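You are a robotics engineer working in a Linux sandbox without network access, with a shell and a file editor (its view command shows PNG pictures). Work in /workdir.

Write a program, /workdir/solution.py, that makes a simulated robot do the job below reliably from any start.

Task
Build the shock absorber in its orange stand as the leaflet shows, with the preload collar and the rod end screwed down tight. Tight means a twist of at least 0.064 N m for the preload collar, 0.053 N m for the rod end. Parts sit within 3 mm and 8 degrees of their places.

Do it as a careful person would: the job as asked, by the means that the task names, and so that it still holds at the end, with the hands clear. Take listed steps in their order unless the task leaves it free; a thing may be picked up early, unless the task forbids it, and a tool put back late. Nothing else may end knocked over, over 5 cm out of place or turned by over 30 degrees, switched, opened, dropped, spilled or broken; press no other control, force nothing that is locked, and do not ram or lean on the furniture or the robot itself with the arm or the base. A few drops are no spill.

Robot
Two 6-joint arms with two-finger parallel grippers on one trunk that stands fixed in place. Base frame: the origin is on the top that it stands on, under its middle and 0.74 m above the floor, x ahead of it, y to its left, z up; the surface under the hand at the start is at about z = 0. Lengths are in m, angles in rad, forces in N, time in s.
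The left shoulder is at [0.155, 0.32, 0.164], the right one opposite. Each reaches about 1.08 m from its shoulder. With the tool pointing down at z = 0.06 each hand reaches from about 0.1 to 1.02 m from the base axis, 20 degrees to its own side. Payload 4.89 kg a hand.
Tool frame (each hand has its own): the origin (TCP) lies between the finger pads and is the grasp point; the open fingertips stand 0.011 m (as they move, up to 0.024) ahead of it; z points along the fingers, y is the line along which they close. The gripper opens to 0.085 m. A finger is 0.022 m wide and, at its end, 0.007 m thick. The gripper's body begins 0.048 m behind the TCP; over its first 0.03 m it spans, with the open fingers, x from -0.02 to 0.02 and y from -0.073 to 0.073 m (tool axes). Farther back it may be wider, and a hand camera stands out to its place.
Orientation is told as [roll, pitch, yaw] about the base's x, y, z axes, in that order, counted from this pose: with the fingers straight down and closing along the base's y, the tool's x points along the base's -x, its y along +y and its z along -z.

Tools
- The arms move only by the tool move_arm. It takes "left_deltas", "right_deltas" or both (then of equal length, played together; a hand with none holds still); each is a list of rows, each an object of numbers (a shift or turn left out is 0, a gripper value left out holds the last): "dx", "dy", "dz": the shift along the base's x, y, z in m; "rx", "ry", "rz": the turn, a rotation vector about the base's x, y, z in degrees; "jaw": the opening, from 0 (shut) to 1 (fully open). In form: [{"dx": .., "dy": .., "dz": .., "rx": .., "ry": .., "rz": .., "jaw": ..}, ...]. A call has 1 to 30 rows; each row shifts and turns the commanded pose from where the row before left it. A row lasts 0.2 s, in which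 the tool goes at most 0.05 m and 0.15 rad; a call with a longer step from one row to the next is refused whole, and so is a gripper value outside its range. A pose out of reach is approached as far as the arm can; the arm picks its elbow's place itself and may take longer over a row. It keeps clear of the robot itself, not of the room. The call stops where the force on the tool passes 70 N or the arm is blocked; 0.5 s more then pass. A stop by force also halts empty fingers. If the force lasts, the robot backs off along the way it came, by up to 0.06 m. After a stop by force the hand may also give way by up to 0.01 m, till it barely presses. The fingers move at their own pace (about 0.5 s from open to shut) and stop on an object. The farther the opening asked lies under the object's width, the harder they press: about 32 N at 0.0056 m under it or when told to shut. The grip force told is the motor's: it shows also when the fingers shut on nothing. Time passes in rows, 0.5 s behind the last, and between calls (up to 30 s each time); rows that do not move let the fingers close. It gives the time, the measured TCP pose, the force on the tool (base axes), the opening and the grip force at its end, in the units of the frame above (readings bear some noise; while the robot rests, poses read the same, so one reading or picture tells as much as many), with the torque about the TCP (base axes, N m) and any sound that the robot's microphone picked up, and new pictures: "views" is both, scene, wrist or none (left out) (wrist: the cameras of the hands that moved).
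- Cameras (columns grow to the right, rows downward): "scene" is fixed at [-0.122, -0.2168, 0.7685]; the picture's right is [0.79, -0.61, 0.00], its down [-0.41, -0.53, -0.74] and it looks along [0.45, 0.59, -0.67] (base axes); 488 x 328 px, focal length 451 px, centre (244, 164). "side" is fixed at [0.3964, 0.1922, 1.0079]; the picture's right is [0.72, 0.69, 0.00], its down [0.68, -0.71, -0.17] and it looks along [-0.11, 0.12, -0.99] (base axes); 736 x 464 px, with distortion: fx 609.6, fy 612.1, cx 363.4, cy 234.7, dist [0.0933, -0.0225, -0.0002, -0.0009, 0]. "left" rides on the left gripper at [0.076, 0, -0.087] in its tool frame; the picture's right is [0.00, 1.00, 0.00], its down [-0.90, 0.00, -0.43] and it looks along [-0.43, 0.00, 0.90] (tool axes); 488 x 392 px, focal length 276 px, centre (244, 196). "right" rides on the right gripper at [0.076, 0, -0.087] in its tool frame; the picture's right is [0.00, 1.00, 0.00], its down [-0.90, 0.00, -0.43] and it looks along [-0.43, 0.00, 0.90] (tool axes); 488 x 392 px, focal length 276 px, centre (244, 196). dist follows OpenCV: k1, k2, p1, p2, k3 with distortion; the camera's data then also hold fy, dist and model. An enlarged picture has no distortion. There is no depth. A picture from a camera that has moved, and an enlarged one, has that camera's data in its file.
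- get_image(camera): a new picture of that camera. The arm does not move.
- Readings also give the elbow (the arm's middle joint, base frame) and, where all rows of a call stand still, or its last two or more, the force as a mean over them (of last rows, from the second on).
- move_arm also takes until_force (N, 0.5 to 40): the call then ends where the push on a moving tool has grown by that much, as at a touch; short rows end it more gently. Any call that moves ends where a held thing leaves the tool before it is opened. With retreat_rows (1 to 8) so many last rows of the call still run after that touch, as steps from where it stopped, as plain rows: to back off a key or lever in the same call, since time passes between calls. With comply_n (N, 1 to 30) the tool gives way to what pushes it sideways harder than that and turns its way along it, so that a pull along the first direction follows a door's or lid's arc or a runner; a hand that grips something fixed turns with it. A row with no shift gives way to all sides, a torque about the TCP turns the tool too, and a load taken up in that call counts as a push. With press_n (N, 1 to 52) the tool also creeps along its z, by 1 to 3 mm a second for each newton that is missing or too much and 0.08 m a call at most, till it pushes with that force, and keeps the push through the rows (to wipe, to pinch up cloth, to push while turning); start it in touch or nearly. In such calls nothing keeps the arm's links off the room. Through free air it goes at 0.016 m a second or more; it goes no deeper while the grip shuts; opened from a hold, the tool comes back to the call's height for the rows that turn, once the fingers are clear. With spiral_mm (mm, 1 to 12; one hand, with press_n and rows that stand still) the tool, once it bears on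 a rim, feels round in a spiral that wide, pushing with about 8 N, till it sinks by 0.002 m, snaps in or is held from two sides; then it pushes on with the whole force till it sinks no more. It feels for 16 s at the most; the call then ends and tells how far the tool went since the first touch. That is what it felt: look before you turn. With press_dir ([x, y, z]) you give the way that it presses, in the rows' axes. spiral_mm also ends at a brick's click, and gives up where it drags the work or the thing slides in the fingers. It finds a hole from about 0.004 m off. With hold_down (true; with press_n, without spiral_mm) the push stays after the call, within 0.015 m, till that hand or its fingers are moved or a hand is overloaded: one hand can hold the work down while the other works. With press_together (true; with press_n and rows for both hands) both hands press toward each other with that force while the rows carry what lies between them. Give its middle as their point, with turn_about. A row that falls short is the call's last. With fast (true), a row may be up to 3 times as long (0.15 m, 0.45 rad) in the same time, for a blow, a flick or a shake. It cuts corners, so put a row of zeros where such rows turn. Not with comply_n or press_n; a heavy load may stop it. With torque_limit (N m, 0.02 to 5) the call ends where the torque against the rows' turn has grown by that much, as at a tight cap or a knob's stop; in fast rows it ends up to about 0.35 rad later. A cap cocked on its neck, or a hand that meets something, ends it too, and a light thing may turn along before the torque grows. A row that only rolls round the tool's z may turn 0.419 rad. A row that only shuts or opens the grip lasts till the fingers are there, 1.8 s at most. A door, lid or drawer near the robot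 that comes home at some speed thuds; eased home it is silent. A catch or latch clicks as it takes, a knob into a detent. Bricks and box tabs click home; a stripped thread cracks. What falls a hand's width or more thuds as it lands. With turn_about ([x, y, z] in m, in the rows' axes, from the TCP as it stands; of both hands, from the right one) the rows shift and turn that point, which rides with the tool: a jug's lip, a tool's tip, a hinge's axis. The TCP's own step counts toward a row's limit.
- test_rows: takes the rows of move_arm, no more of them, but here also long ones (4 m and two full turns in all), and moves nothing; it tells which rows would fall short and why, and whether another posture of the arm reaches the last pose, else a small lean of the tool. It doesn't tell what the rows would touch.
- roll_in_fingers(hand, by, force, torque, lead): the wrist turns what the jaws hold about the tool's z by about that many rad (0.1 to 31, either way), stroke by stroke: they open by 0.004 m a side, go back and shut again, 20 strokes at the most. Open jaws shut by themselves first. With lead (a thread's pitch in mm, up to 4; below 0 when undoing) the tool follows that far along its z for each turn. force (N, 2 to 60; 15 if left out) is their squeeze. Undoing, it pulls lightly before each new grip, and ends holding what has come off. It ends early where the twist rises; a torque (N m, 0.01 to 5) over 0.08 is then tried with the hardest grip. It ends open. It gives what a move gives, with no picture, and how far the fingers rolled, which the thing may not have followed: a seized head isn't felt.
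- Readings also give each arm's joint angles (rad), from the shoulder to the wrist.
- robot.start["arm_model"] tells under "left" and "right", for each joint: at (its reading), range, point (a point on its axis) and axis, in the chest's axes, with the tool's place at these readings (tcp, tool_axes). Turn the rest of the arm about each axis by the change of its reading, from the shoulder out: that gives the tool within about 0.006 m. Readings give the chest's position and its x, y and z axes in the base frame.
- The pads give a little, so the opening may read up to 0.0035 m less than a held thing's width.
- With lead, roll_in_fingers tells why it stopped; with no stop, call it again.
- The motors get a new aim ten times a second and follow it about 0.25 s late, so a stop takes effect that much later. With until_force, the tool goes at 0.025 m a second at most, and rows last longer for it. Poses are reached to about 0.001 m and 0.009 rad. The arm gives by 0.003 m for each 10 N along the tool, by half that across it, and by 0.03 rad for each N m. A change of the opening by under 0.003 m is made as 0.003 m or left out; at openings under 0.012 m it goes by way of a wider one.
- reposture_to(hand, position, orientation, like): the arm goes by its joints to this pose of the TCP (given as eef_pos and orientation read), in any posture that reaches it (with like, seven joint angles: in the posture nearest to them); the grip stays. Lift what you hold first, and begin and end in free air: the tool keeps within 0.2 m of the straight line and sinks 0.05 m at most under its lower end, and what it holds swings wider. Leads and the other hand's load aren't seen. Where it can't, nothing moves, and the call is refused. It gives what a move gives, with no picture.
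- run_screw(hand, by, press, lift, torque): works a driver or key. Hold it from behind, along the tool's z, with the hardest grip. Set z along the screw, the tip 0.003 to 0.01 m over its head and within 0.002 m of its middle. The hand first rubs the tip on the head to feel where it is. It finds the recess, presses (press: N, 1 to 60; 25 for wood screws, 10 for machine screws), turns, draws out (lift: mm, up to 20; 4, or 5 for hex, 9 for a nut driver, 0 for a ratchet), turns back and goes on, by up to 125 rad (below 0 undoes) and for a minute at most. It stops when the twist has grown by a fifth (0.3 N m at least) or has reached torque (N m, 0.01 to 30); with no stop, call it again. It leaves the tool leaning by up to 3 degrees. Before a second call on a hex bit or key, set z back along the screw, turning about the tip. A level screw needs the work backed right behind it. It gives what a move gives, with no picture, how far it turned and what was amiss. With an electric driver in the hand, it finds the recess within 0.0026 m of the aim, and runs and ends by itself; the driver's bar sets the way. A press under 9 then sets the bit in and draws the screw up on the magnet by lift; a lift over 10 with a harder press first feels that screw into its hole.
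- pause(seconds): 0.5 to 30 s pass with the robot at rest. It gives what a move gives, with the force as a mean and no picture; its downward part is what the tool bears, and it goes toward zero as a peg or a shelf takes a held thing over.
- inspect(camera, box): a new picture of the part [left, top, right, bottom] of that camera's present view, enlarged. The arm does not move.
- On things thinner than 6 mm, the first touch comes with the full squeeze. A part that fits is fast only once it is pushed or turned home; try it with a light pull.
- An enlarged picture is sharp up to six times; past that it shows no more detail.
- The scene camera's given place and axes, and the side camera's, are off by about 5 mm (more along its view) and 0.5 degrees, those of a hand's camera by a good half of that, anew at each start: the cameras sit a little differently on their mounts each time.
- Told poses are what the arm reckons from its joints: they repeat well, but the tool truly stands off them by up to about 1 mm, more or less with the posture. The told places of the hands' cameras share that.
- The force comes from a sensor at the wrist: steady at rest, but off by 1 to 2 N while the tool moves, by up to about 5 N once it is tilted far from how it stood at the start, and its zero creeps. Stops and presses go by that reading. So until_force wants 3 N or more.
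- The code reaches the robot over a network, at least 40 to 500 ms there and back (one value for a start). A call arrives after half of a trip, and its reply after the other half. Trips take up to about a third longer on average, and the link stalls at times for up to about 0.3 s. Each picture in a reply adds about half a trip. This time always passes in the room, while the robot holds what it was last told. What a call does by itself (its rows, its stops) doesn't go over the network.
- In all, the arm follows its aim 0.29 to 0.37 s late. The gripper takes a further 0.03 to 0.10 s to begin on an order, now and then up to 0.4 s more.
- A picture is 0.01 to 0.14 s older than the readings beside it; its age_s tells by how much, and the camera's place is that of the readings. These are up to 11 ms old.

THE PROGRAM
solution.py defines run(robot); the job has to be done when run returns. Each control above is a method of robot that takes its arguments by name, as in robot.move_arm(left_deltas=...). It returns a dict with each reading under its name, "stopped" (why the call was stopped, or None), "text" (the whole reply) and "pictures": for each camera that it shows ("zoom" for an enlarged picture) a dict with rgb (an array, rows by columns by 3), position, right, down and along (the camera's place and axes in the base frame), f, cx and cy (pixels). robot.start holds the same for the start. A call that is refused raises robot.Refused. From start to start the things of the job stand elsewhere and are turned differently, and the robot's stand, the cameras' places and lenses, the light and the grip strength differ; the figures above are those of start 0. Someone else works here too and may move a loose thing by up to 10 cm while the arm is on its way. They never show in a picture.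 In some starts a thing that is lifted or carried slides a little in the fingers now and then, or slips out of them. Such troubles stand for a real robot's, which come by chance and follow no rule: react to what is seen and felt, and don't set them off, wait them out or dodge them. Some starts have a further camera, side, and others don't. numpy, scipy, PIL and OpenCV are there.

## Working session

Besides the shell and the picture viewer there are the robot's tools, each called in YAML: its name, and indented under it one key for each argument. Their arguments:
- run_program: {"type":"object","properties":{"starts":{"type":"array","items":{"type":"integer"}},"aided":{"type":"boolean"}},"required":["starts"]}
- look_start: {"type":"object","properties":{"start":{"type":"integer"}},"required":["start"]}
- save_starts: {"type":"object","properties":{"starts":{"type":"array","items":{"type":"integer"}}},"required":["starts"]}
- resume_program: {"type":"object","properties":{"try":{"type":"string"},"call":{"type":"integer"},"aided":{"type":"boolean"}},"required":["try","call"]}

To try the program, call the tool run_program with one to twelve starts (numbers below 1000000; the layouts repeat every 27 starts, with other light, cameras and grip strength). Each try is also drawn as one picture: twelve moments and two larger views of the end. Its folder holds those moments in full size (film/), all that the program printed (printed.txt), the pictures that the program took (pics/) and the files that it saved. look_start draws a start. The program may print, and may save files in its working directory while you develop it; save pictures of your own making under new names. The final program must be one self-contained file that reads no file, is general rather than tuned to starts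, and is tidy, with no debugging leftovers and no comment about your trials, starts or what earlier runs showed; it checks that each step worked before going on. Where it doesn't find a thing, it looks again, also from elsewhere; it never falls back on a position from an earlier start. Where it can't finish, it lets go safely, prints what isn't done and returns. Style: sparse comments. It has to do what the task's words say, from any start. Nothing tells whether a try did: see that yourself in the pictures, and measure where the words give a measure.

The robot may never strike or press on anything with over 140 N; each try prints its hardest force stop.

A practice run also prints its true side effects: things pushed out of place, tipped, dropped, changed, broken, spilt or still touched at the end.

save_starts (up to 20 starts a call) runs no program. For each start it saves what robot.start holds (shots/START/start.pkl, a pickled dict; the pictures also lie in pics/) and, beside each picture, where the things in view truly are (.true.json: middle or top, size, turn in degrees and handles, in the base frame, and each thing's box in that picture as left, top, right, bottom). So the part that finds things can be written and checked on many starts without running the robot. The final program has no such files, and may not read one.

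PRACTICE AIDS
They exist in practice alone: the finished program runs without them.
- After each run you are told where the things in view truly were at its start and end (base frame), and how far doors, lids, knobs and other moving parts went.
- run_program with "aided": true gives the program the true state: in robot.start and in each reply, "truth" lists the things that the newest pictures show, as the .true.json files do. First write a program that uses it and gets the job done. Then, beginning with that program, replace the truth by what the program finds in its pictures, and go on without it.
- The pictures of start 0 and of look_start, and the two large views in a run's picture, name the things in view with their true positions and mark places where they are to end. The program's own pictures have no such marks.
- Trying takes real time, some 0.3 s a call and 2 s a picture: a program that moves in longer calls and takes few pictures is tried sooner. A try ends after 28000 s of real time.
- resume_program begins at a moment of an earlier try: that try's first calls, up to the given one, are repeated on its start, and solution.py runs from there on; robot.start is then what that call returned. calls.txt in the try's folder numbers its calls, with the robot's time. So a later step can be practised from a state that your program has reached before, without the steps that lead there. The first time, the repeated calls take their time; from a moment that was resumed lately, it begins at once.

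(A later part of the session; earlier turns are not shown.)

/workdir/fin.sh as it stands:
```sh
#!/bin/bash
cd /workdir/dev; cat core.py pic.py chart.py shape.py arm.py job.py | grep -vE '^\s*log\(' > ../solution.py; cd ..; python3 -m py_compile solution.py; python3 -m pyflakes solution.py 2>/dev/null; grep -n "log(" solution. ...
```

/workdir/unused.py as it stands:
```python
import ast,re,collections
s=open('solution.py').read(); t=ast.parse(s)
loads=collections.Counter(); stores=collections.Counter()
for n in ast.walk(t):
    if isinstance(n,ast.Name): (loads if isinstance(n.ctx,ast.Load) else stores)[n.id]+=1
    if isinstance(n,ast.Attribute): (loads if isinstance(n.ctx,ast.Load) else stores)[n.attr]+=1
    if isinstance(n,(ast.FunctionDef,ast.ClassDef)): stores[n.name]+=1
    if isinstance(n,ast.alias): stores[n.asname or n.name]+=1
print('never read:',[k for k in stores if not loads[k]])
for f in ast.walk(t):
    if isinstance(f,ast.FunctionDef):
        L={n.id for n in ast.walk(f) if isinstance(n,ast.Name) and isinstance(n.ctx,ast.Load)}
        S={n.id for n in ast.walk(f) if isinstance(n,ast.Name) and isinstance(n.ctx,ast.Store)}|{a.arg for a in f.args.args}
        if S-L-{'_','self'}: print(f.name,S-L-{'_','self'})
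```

run_program:
  starts: [154]
  aided: true

```text
start 154: the program ran to its end; ended at 337 s after 160 calls; force stops 0; side effects: none; picture: runs/068_start154/film.png
truly, at the start (base frame, m): short spring middle [0.385, 0.329, 0.009], turned 66.0 degrees; spring coupler middle [0.206, 0.142, 0.007], turned 5.0 degrees; bump stop middle [0.363, -0.022, 0.007], turned 153.0 degrees; long spring middle [0.308, 0.347, 0.023], turned -80.0 degrees; spring seat middle [0.247, 0.262, 0.006], turned 104.0 degrees; preload collar middle [0.351, 0.227, 0.006], turned -93.0 degrees; rod end middle [0.338, 0.436, 0.005], turned -149.0 degrees; peg stand middle [0.36, 0.08, 0.009], turned -90.0 degrees; gearbox cover middle [0.375, -0.178, 0.016], turned -87.0 degrees; shock body middle [0.3, 0.27, 0.075], turned -90.0 degrees; leaflet middle [0.596, 0.338, 0.133], turned -98.0 degrees; skate bearing middle [0.276, -0.138, 0.017], turned -90.0 degrees; skate bearing middle [0.234, -0.138, 0.017], turned -90.0 degrees; bearing rack middle [0.255, -0.18, 0.009], turned -90.0 degrees; skate bearing middle [0.234, -0.18, 0.017], turned -90.0 degrees; skate bearing middle [0.276, -0.222, 0.017], turned -90.0 degrees
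truly, at the end (base frame, m): short spring middle [0.385, 0.329, 0.009], turned 66.0 degrees; spring coupler middle [0.206, 0.142, 0.007], turned 5.0 degrees; bump stop middle [0.363, -0.022, 0.007], turned 153.0 degrees; long spring middle [0.308, 0.347, 0.023], turned -80.0 degrees; spring seat middle [0.247, 0.262, 0.006], turned 104.0 degrees; preload collar middle [0.3, 0.27, 0.047], turned -110.0 degrees; rod end middle [0.338, 0.436, 0.005], turned -149.0 degrees; shock body middle [0.3, 0.27, 0.075], turned -92.0 degrees; peg stand middle [0.36, 0.08, 0.009], turned -90.0 degrees; leaflet middle [0.596, 0.338, 0.133], turned -98.0 degrees; skate bearing middle [0.234, -0.138, 0.017], turned -90.0 degrees; skate bearing middle [0.276, -0.138, 0.017], turned -90.0 degrees
['-109: -3.0 (0.56)', ' -64: -3.2 (0.60)', '-154: -3.0 (0.54)', ' -19: -2.9 (0.54)', ' 161: -3.5 (0.53)', 'else -154: -3.0', 'else  161: -3.1'] [-0.0541 -0.0001 -0.5469  1.1277 -0.0654 -1.1562]
calls 160 t 336.5 cpu 11
```

```bash
cd /workdir && grep "stack\|lens\|<rod\|cap" runs/068_start154/log.txt | cut -c1-200 | head -9
```

```text
 22    40 cap <cap [299.9 269.8  88.4] ax [0. 0. 1.] m 0.81 err [-0.1 -0.2] tilt 0> 
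 25    46 cap <cap [300.2 270.3  88.4] ax [0. 0. 1.] m 0.81 err [0.2 0.3] tilt 0> 
 28    50 cap <cap [299.8 270.4  88.4] ax [0. 0. 1.] m 0.79 err [-0.2  0.4] tilt 0> 
 31    54 cap <cap [300.4 270.1  88.4] ax [0. 0. 1.] m 0.69 err [0.4 0.1] tilt 0> 
 34    59 cap <cap [297.2 252.4  88.4] ax [0. 0. 1.] m 0.75 err [ -2.8 -17.6] tilt 0> 
 37    64 cap <cap [300.1 270.5  88.4] ax [0. 0. 1.] m 0.66 err [0.1 0.5] tilt 0> 
 37    64 lens [-0.0541 -0.0001 -0.5469  1.1277 -0.0654 -1.1562  0.3303  0.1345  0.0582] [ 0.1137 -0.0539  0.032  -0.0258 -0.0045  0.1136 -0.0059 -0.1515 -0.1384  0.1241]
 41    67 stand <stand [299.6 270.3   3. ] ax [0. 0. 1.] m 0.80 yaw -0.2 err [-0.4  0.3] tilt 0> <rod [300.5 269.6 134.8] ax [0. 0. 1.] m 0.80 err [ 0.5 -0.4] tilt 0>
 70   120 stack <preload collar [300.5 269.7  51.6] ax [0. 0. 1.] m 0.57 err [ 0.5 -0.3  0.6] tilt 0>  0.001159209760341215
```

```bash
cd /workdir && ls && ls dev old && wc -l dev/*.py && grep -n "reshape(-1, 2)" dev/*.py
```

```text
__pycache__
dev
dv.py
feas.py
fin.sh
ids.py
last.sh
lay.py
m.png
m2.png
mk.sh
mont.py
off.py
off2.py
off3.py
off4.py
off5.py
off6.py
old
pics
rs.py
runs
shots
solution.py
start0
sub.py
summ.py
summ.txt
t1.py
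t10.py
t11.py
t12.py
t13.py
t14.py
t15.py
t16.py
t2.py
t3.py
t4.py
t5.py
t6.py
t7.py
t8.py
t9.py
unused.py
dev:
arm.py
c1.py
chart.py
core.py
e1.py
e10.py
e11.py
e12.py
e13.py
e14.py
e15.py
e16.py
e17.py
e18.py
e19.py
e2.py
e20.py
e21.py
e22.py
e23.py
e24.py
e25.py
e26.py
e27.py
e28.py
e29.py
e3.py
e4.py
e5.py
e6.py
e7.py
e8.py
e9.py
hook.py
job.py
kin0.py
meas.py
pic.py
shape.py
tri.py
xarm.py
xw.py

old:
dev_044
dev_049
dev_055
dev_063
dev_066
dev_ctx4
sol_035.py
   131 dev/arm.py
    60 dev/c1.py
   106 dev/chart.py
   314 dev/core.py
    23 dev/e1.py
    20 dev/e10.py
    26 dev/e11.py
    17 dev/e12.py
    11 dev/e13.py
    37 dev/e14.py
    39 dev/e15.py
    42 dev/e16.py
    42 dev/e17.py
    13 dev/e18.py
     8 dev/e19.py
    28 dev/e2.py
    28 dev/e20.py
     7 dev/e21.py
    13 dev/e22.py
     3 dev/e23.py
    14 dev/e24.py
    12 dev/e25.py
    13 dev/e26.py
    22 dev/e27.py
    13 dev/e28.py
    40 dev/e29.py
    22 dev/e3.py
    25 dev/e4.py
    32 dev/e5.py
    11 dev/e6.py
    20 dev/e7.py
     7 dev/e8.py
    20 dev/e9.py
    42 dev/hook.py
   772 dev/job.py
   128 dev/kin0.py
    27 dev/meas.py
    26 dev/pic.py
   277 dev/shape.py
    26 dev/tri.py
    75 dev/xarm.py
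    72 dev/xw.py
  2664 total
dev/job.py:273:        sightings = [seen for seen, off in zip(sightings, misses(x)[:-9].reshape(-1, 2)) if np.hypot(*off) < 6]
```

```bash
cd /workdir && ./fin.sh && python3 unused.py; wc solution.py; sed -n 1,420p solution.py
```

```text
 1601  9676 78108 solution.py
never read: ['run', '__init__', '_']
 1601  9676 78108 solution.py
"""Builds the shock absorber in its stand with one working arm and its hand camera."""
from collections import namedtuple
from itertools import chain, islice, permutations, product

import cv2
import numpy as np
from scipy import ndimage, optimize
from scipy.spatial.transform import Rotation

UP = np.array([0.0, 0.0, 1.0])
TOOL_DOWN = np.diag([-1.0, 1.0, -1.0])
SIGN = {'left': 1.0, 'right': -1.0}
JOINTS = [0, 1, 3, 4, 5, 6]
Q_LOW = np.array([-2.93, -1.62, 0.22, -1.1, 0.22, -2.93])
Q_HIGH = np.array([2.93, 1.9, 2.8, 4.7, 2.92, 2.93])
Q_PARK = np.array([1.57, -0.65, 1.6, 0.95, 1.571, 0.0])
Q_WEIGHT = np.array([1.0, 1.0, 0.8, 0.4, 0.4, 0.2])
MAX_JAW = 0.085
RANDOM = np.random.default_rng(0)
rad = np.radians


class Trouble(Exception):
    """A step did not work."""


class Lost(Trouble):
    """A part is nowhere to be seen."""


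def unit(v):
    return v / np.linalg.norm(v, axis=-1, keepdims=True)


def level(angle):
    return np.array([np.cos(angle), np.sin(angle), 0.0])


def bearing(v):
    return np.arctan2(v[1], v[0])


def wrap(angle):
    return (angle + np.pi) % (2 * np.pi) - np.pi


def turn(rotvec):
    return Rotation.from_rotvec(rotvec).as_matrix()


def rotvec(R):
    return Rotation.from_matrix(R).as_rotvec()


def tool_axes(heading, tilt):
    """Fingers down, then tilted to point along the heading; a positive tilt raises the camera."""
    h = level(heading)
    x, z = np.cos(tilt) * h + np.sin(tilt) * UP, np.sin(tilt) * h - np.cos(tilt) * UP
    return np.column_stack([x, np.cross(z, x), z])


# ---------------------------------------------------------------- kinematics

def shoulder(side):
    return np.array([0.06, SIGN[side] * 0.42, 0.164])


def links(side, Q):
    """Joint places and axes for an array of postures."""
    s, q = SIGN[side], np.atleast_2d(Q).T[..., None]
    zero = 0 * q[0]
    out = np.hstack([np.cos(q[0]), -s * np.sin(q[0]), zero])
    inward = np.hstack([-np.sin(q[0]), -s * np.cos(q[0]), zero])

    def lean(a):
        return np.sin(a) * out + np.cos(a) * UP

    upper, fore, pitch = lean(q[1]), lean(q[1] + q[2]), q[1] + q[2] - q[3]
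    elbow = shoulder(side) + 0.425 * upper
    wrist = elbow + 0.392 * fore
    neck = lean(pitch + np.pi / 2)
    z = -lean(pitch) * np.sin(q[4]) + inward * np.cos(q[4])
    x = -np.cos(q[5]) * neck + s * np.sin(q[5]) * np.cross(z, neck)
    return dict(out=out, inward=inward, upper=upper, fore=fore, elbow=elbow, wrist=wrist, neck=neck,
                tcp=wrist + 0.134 * inward + 0.1 * neck + 0.242 * z, R=np.stack([x, np.cross(z, x), z], -1))


def forward(side, q):
    k = links(side, q)
    return k['tcp'][0], k['R'][0]


def inverse(side, p, R):
    """The elbow-up posture for a tool pose, or None."""
    s, z = SIGN[side], R[:, 2]
    w = p - 0.242 * z - shoulder(side)
    reach = np.hypot(w[0], w[1])
    if reach < 0.165:
        return None
    a = np.arctan2(w[1], w[0]) + s * np.arcsin(0.134 / reach)
    out, inward = level(a), level(a - s * np.pi / 2)
    pitch = np.arctan2(-z @ out, -z[2])
    neck = np.cos(pitch) * out - np.sin(pitch) * UP
    u, v = w @ out - 0.1 * np.cos(pitch), w[2] + 0.1 * np.sin(pitch)
    c = (u * u + v * v - 0.425 ** 2 - 0.392 ** 2) / (2 * 0.425 * 0.392)
    if abs(c) > 1:
        return None
    bend = np.arccos(c)
    lift = np.arctan2(u, v) - np.arctan2(0.392 * np.sin(bend), 0.425 + 0.392 * c)
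    roll = np.arctan2(s * R[:, 0] @ np.cross(z, neck), -R[:, 0] @ neck)
    q = np.array([wrap(-s * a), lift, bend, lift + bend - pitch, np.arccos(z @ inward), roll])
    return q if np.all(q > Q_LOW) and np.all(q < Q_HIGH) else None


def poses_along(side, way, step=0.04):
    """Tool poses, a row apart, along straight joint moves through the postures."""
    poses = []
    for a, b in zip(way, way[1:]):
        k = links(side, np.linspace(a, b, 41))
        shift = np.linalg.norm(np.diff(k['tcp'], axis=0), axis=1).max()
        spin = np.linalg.norm(rotvec(k['R'][1:] @ k['R'][:-1].transpose(0, 2, 1)), axis=1).max()
        k = links(side, np.linspace(a, b, int(40 * max(shift / step, spin / 0.125)) + 2)[1:])
        poses += zip(k['tcp'], k['R'])
    return poses


def effort(a, b):
    return np.abs((b - a) * Q_WEIGHT).sum()


def finger_tip(jaw):
    """How far the fingertips stand ahead of the TCP."""
    return np.sqrt(0.0575 ** 2 - (jaw / 2 - 0.0066) ** 2) - 0.0339


def hand_balls(jaw):
    """Balls (x, y, z, radius) that cover the hand, in the tool frame; the fingertips come first."""
    tip, half, balls = finger_tip(jaw), jaw / 2, []
    for s in (-1, 1):
        balls += [(x, s * (half + 0.0035), tip - z, 0.0038) for x in (-0.008, -0.003, 0.003, 0.008)
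                  for z in (0.003, 0.008, 0.014)]
    for s in (-1, 1):
        balls += [(x, s * (half + 0.0068), tip - z, 0.0072) for x in (-0.0045, 0.0045)
                  for z in (0.013, 0.02, 0.027, 0.034)]
        knuckle, outer = np.array([half + 0.008, tip - 0.046]), np.array([half + 0.027, tip - 0.05])
        crank = np.array([0.054 + 0.4 * min(half, 0.026), -0.062 - 0.5 * half])
        for a, b, x in ((knuckle, np.array([0.013, -0.075]), 0.011), (outer, crank, 0.006)):
            balls += [(u, s * y, z, 0.0105) for y, z in np.linspace(a, b, 4) for u in (-x, x)]
        balls += [(0, s * 0.02, -0.07, 0.024), (0, s * 0.035, -0.085, 0.022)]
        balls += [(-0.044, s * 0.007, z, 0.018) for z in (-0.094, -0.111)]
    balls += [(0, 0, -0.07, 0.025), (0.081, 0, -0.098, 0.02), (0.06, 0, -0.108, 0.009), (0.045, 0, -0.114, 0.009)]
    balls += [(0, 0, z, 0.044) for z in (-0.115, -0.145, -0.18)]
    return np.array(balls)


FINGERTIP_BALLS = 24
HAND_BULK = np.array([(0, 0, 0.005, 0.03), (0, 0.04, -0.02, 0.035), (0, -0.04, -0.02, 0.035), (0, 0.04, -0.07, 0.035),
                      (0, -0.04, -0.07, 0.035), (0.081, 0, -0.098, 0.022), (-0.044, 0, -0.102, 0.028),
                      (0, 0, -0.12, 0.045), (0, 0, -0.18, 0.045), (0, 0, -0.242, 0.052)])


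def arm_rods(side, k):
    """The arm's links as (from, to, radius), shoulder first."""
    s, i = shoulder(side), k['inward']
    neck = k['wrist'] + 0.134 * i
    head = neck + 0.1 * k['neck']
    return [(s + 0 * i, s + 0.155 * i, 0.067), (s + 0.138 * i, k['elbow'] + 0.138 * i, 0.054),
            (k['elbow'] + 0.01 * i, k['elbow'] + 0.155 * i, 0.064),
            (k['elbow'] + 0.007 * i, k['wrist'] + 0.007 * i, 0.045), (k['wrist'] - 0.015 * i, neck, 0.047),
            (neck - 0.02 * k['neck'], head, 0.047), (head - 0.02 * k['R'][..., 2], head + 0.06 * k['R'][..., 2], 0.047)]


def in_base(k, points):
    return k['tcp'][:, None] + np.einsum('nij,mj->nmi', k['R'], points)


# ---------------------------------------------------------------- solids, as distance functions

def rod(a, b, radius):
    a, b = np.asarray(a, float), np.asarray(b, float)
    ab = b - a

    def distance(P):
        t = np.clip(((P - a) * ab).sum(-1) / ((ab * ab).sum(-1) + 1e-12), 0, 1)
        return np.linalg.norm(P - a - t[..., None] * ab, axis=-1) - radius
    return distance


def post(at, radius, top):
    def distance(P):
        side, over = np.hypot(P[..., 0] - at[0], P[..., 1] - at[1]) - radius, P[..., 2] - top
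        return np.hypot(np.maximum(side, 0), np.maximum(over, 0)) + np.minimum(np.maximum(side, over), 0)
    return distance


def block(at, yaw, half_x, half_y, top):
    axes = np.array([level(yaw), level(yaw + np.pi / 2), UP])

    def distance(P):
        d = np.abs((P - [at[0], at[1], 0]) @ axes.T) - [half_x, half_y, top]
        return np.linalg.norm(np.maximum(d, 0), axis=-1) + np.minimum(d.max(-1), 0)
    return distance


def easel(a, b):
    """A leaflet that leans back from its foot line a-b, away from the robot."""
    along = unit(b - a)
    back = np.array([along[1], -along[0], 0.0]) * np.sign(along[1])
    face = -0.887 * back + 0.462 * UP

    def distance(P):
        d = P - (a + b) / 2
        return np.maximum.reduce([d @ face, d[..., 2] - 0.268, np.abs(d @ along) - np.linalg.norm(b - a) / 2])
    return distance


def trunk(side):
    return [post(shoulder(side), 0.066, 0.235), post(shoulder(side), 0.076, 0.03)]


MAST = [post((-0.008, 0), 0.055, 0.1), block((-0.022, 0), 0, 0.093, 0.03, 0.125),
        rod((-0.008, 0, 0.11), (-0.165, 0, 0.8), 0.024), rod((-0.17, 0, 0.8), (-0.17, 0, 0.95), 0.1)]


class Space:
    """What one hand, with a given opening and load, has to keep clear of."""

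    def __init__(self, side, jaw, solids, robot_solids, load=None):
        self.side, self.solids, self.robot_solids = side, solids, robot_solids
        self.hand = hand_balls(jaw)
        if load is not None:
            self.hand = np.vstack([self.hand, load])

    def room(self, Q, close=False):
        """Distance to spare beyond the margins, for each posture; close is for slow moves that feel their way."""
        k = links(self.side, Q)
        rods, counts = arm_rods(self.side, k), (4, 9, 4, 10, 4, 4, 3)
        arm = np.concatenate([np.linspace(a, b, n, axis=1) for (a, b, _), n in zip(rods, counts)], 1)
        arm_size = np.repeat([r for _, _, r in rods], counts)

        def gap(solids, P, size):
            return (np.minimum.reduce([s(P) for s in solids]) - size).min(1)

        P = np.concatenate([in_base(k, self.hand[:, :3]), arm], 1)
        size = np.r_[self.hand[:, 3] + (0.005 if close else 0.012), arm_size + 0.015]
        if close:
            size[:FINGERTIP_BALLS] -= 0.003
        first = FINGERTIP_BALLS if close else 0
        rooms = [gap(self.solids + self.robot_solids, P, size), (P[..., 2] - size)[:, first:].min(1)]

        bulk = in_base(k, HAND_BULK[:, :3])
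        P, size = np.concatenate([bulk, arm[:, -11:]], 1), np.r_[HAND_BULK[:, 3], arm_size[-11:]] + 0.012
        own = [rod(a[:, None], b[:, None], r) for a, b, r in rods]
        rooms += [gap(trunk(self.side) + own[:2] + ([] if close else self.robot_solids), P, size),
                  gap(own[3:4], bulk[:, :-1], HAND_BULK[:-1, 3] + 0.008),
                  gap(own[3:5], bulk[:, :7], HAND_BULK[:7, 3] + 0.022)]
        return np.minimum.reduce(rooms)

    def room_along(self, poses, close=False):
        """The least room over a run of tool poses; -1 where the arm cannot follow them."""
        Q = []
        for p, R in poses:
            Q.append(inverse(self.side, p, R))
            if Q[-1] is None or len(Q) > 1 and np.abs(Q[-1] - Q[-2]).max() > 1.0:
                return -1.0
        return self.room(np.array(Q), close).min()

    def passes(self, a, b, ends):
        """Whether a straight joint move is free; right over the ends, it may be as cramped as they are."""
        Q = np.linspace(a, b, int(effort(a, b) / 0.02) + 2)
        k = links(self.side, Q)
        head = ((k['wrist'] + 0.1 * k['neck'] - shoulder(self.side)) * k['out']).sum(1)
        if np.abs(head).min() < 0.07 or head.min() * head.max() < 0:
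            return False
        least = np.minimum.reduce([min(room - 0.001, 0) * (np.linalg.norm((k['tcp'] - p)[:, :2], axis=1) < 0.04)
                                   for p, room in ends])
        return all(self.room(Q[::5]) > least[::5]) and all(self.room(Q) > least)

    def path(self, a, b, tries=250):
        """Postures from a to b with straight, free joint moves between them, or None."""
        poses = [forward(self.side, q) for q in (a, b)]
        ends = [(p, room) for (p, _), room in zip(poses, self.room(np.array([a, b])))]
        if self.passes(a, b, ends):
            return [a, b]
        for height in (0.1, 0.16, 0.22, 0.3, 0.4):
            way = [inverse(self.side, np.r_[p[:2], max(p[2], height)], R) for p, R in poses]
            way = [a] + [q for q in way if q is not None] + [b]
            if all(self.passes(u, v, ends) for u, v in zip(way, way[1:])):
                return self.shorten(way, ends)
        trees = [[[q]] for q in (a, b)]
        for tree, (p, R), height in ((t, pose, h) for t, pose in zip(trees, poses) for h in (0.05, 0.12, 0.2)):
            q = inverse(self.side, p + height * UP, R)
            if q is not None and self.passes(tree[-1][-1], q, ends):
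                tree.append(tree[-1] + [q])
        for n in range(tries):
            mine, other = trees[n % 2], trees[1 - n % 2]
            aim = np.clip(a + (b - a) * RANDOM.random() + RANDOM.normal(0, 0.5, 6), Q_LOW, Q_HIGH)
            way = min(mine, key=lambda w: effort(w[-1], aim))
            aim = way[-1] + (aim - way[-1]) * min(1, RANDOM.uniform(0.2, 1.0) / effort(way[-1], aim))
            if not self.passes(way[-1], aim, ends):
                continue
            mine.append(way + [aim])
            rest = min(other, key=lambda w: effort(w[-1], aim))
            if self.passes(aim, rest[-1], ends):
                way = mine[-1] + rest[::-1]
                return self.shorten(way[::-1] if n % 2 else way, ends)
        return None

    def shorten(self, way, ends):
        out, i = [way[0]], 0
        while i < len(way) - 1:
            i = next(j for j in range(len(way) - 1, i, -1) if j == i + 1 or self.passes(way[i], way[j], ends))
            out.append(way[i])
        return out


# ---------------------------------------------------------------- pictures

class Picture:
    """A hand camera's picture; lens is the camera's shift and turn from its told place, in the tool's axes."""

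    def __init__(self, shot, tool, lens):
        self.shot, self.tool, self.rgb = shot, tool, np.ascontiguousarray(shot['rgb'])
        self.f, self.centre = shot['f'], np.array([shot['cx'], shot['cy']]) - 0.5
        self.correct(lens)

    def correct(self, lens):
        told = np.column_stack([self.shot[k] for k in ('right', 'down', 'along')])
        self.eye, self.axes = self.shot['position'] + self.tool @ lens[:3], turn(self.tool @ lens[3:]) @ told

    def project(self, P):
        d = (P - self.eye) @ self.axes
        return self.centre + self.f * d[..., :2] / np.maximum(d[..., 2:], 0.01)

    def scale(self, P):
        """Pixels to the metre at P."""
        return self.f / np.maximum((P - self.eye) @ self.axes[:, 2], 0.01)

    def ray(self, pixel):
        return unit(self.axes @ np.r_[pixel - self.centre, self.f])


def likeness(rgb, colour):
    """How strongly each pixel shows a colour, from 0 to about 1."""
    r, g, b = np.moveaxis(rgb.astype(np.float32), -1, 0)
    high, low = np.maximum(np.maximum(r, g), b), np.minimum(np.minimum(r, g), b)
    if colour == 'white':
        return np.clip(2 * low - high, 0, None) / 255
    if colour == 'black':
        return np.clip(1 - (r + high) / 255, 0, None)
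    excess = {'red': r - g - 2 * np.maximum(g - b, 0), 'orange': 4 * np.minimum(0.66 * r - g, g - b),
              'yellow': g - b - 1.5 * np.abs(r - g), 'green': 1.5 * (g - np.maximum(r, b)),
              'blue': 1.5 * (b - np.maximum(r, g)) - 0.2 * b}[colour]
    return np.clip(excess / (high + 25), 0, 1)


def in_sight(eye, P, solids):
    rays = eye + (P - eye)[:, None] * np.linspace(0, 1, 60)[:, None]
    return np.minimum.reduce([s(rays) for s in solids]).min(1) > 0


class Chart:
    """A whole picture laid flat on the table."""
    CELL = 0.0015

    def __init__(self, picture, jaw, middle, hiding):
        self.picture, self.hiding = picture, hiding
        self.corner = np.array([middle[0] - 0.36, middle[1] - 0.54, 0.006])
        self.P = self.place(np.moveaxis(np.mgrid[:480, :720], 0, -1))
        free = np.pad(np.ones(np.array(picture.rgb.shape[:2]) - 4, np.uint8), 2)
        for ball in hand_balls(jaw)[:-8]:
            at = picture.eye + picture.tool @ (ball[:3] - CAMERA_AT)
            cv2.circle(free, picture.project(at).astype(int), int(1.2 * ball[3] * picture.scale(at)), 0, -1)
        pixels = picture.project(self.P).astype(np.float32)
        self.rgb = cv2.remap(picture.rgb, pixels, None, cv2.INTER_LINEAR, borderMode=cv2.BORDER_REPLICATE)
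        steep = unit(picture.eye - self.P)[..., 2] > 0.6
        self.seen = (cv2.remap(free, pixels, None, cv2.INTER_NEAREST) > 0) & steep
        self.ground = cv2.medianBlur(self.rgb, 45).astype(np.float32) + 8

    def place(self, cells):
        return self.corner + self.CELL * cells @ np.eye(2, 3)

    def shows(self, P):
        cells = ((P - self.corner)[:, :2].T / self.CELL).round()
        seen = ndimage.map_coordinates(cv2.erode(self.seen.astype(np.uint8), np.ones((11, 11))), cells, order=0) > 0
        return seen & in_sight(self.picture.eye, P, self.hiding)

    def strength(self, colour):
        ratio = np.log((self.rgb + 8.0) / self.ground).astype(np.float32)
        spread, high = np.ptp(self.rgb, axis=-1), self.rgb.max(-1)
        if colour == 'white':
            return np.clip(ratio.min(-1), 0, 1) * np.clip(1 - 4.0 * spread / (high + 8.0), 0, 1)
        if colour == 'black':
            return np.clip(-ratio[..., 0], 0, 1) * (spread < 0.45 * high + 8)
        return likeness(self.rgb, colour)

    def spots(self, colour, radius):
        """Patches of a colour that are about so large, as (strength, place), strongest first."""
        strength = self.strength(colour) * self.seen
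        inner = cv2.GaussianBlur(strength, (0, 0), 0.7 * radius / self.CELL)
        peak = inner - cv2.GaussianBlur(strength, (0, 0), 1.8 * radius / self.CELL)
        cells = np.argwhere((peak == cv2.dilate(peak, np.ones((15, 15)))) & (peak > 0.015))
        P, values = self.place(cells), peak[tuple(cells.T)]
        shown = self.shows(P)
        return sorted(zip(values[shown], P[shown]), key=lambda spot: -spot[0])

    def patches(self, colour):
        """The outlines of all that has a strong colour, as (middle, yaw, length, width)."""
        mask = ((likeness(self.rgb, colour) > 0.25) & self.seen).astype(np.uint8)
        mask = cv2.morphologyEx(mask, cv2.MORPH_CLOSE, np.ones((5, 5)))
        found = []
        for contour in cv2.findContours(mask.T.copy(), cv2.RETR_EXTERNAL, cv2.CHAIN_APPROX_SIMPLE)[0]:
            middle, size, yaw = cv2.minAreaRect(contour)
            if min(size) > 4:
                found.append((self.place(np.array(middle)), rad(yaw), *(self.CELL * np.array(size))))
        return found

    def paper_edge(self):
        """Points where, going ahead, the table gives way to something light and broad."""
        light = cv2.GaussianBlur(self.rgb.min(-1).astype(np.float32) + 8, (0, 0), 1)
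```

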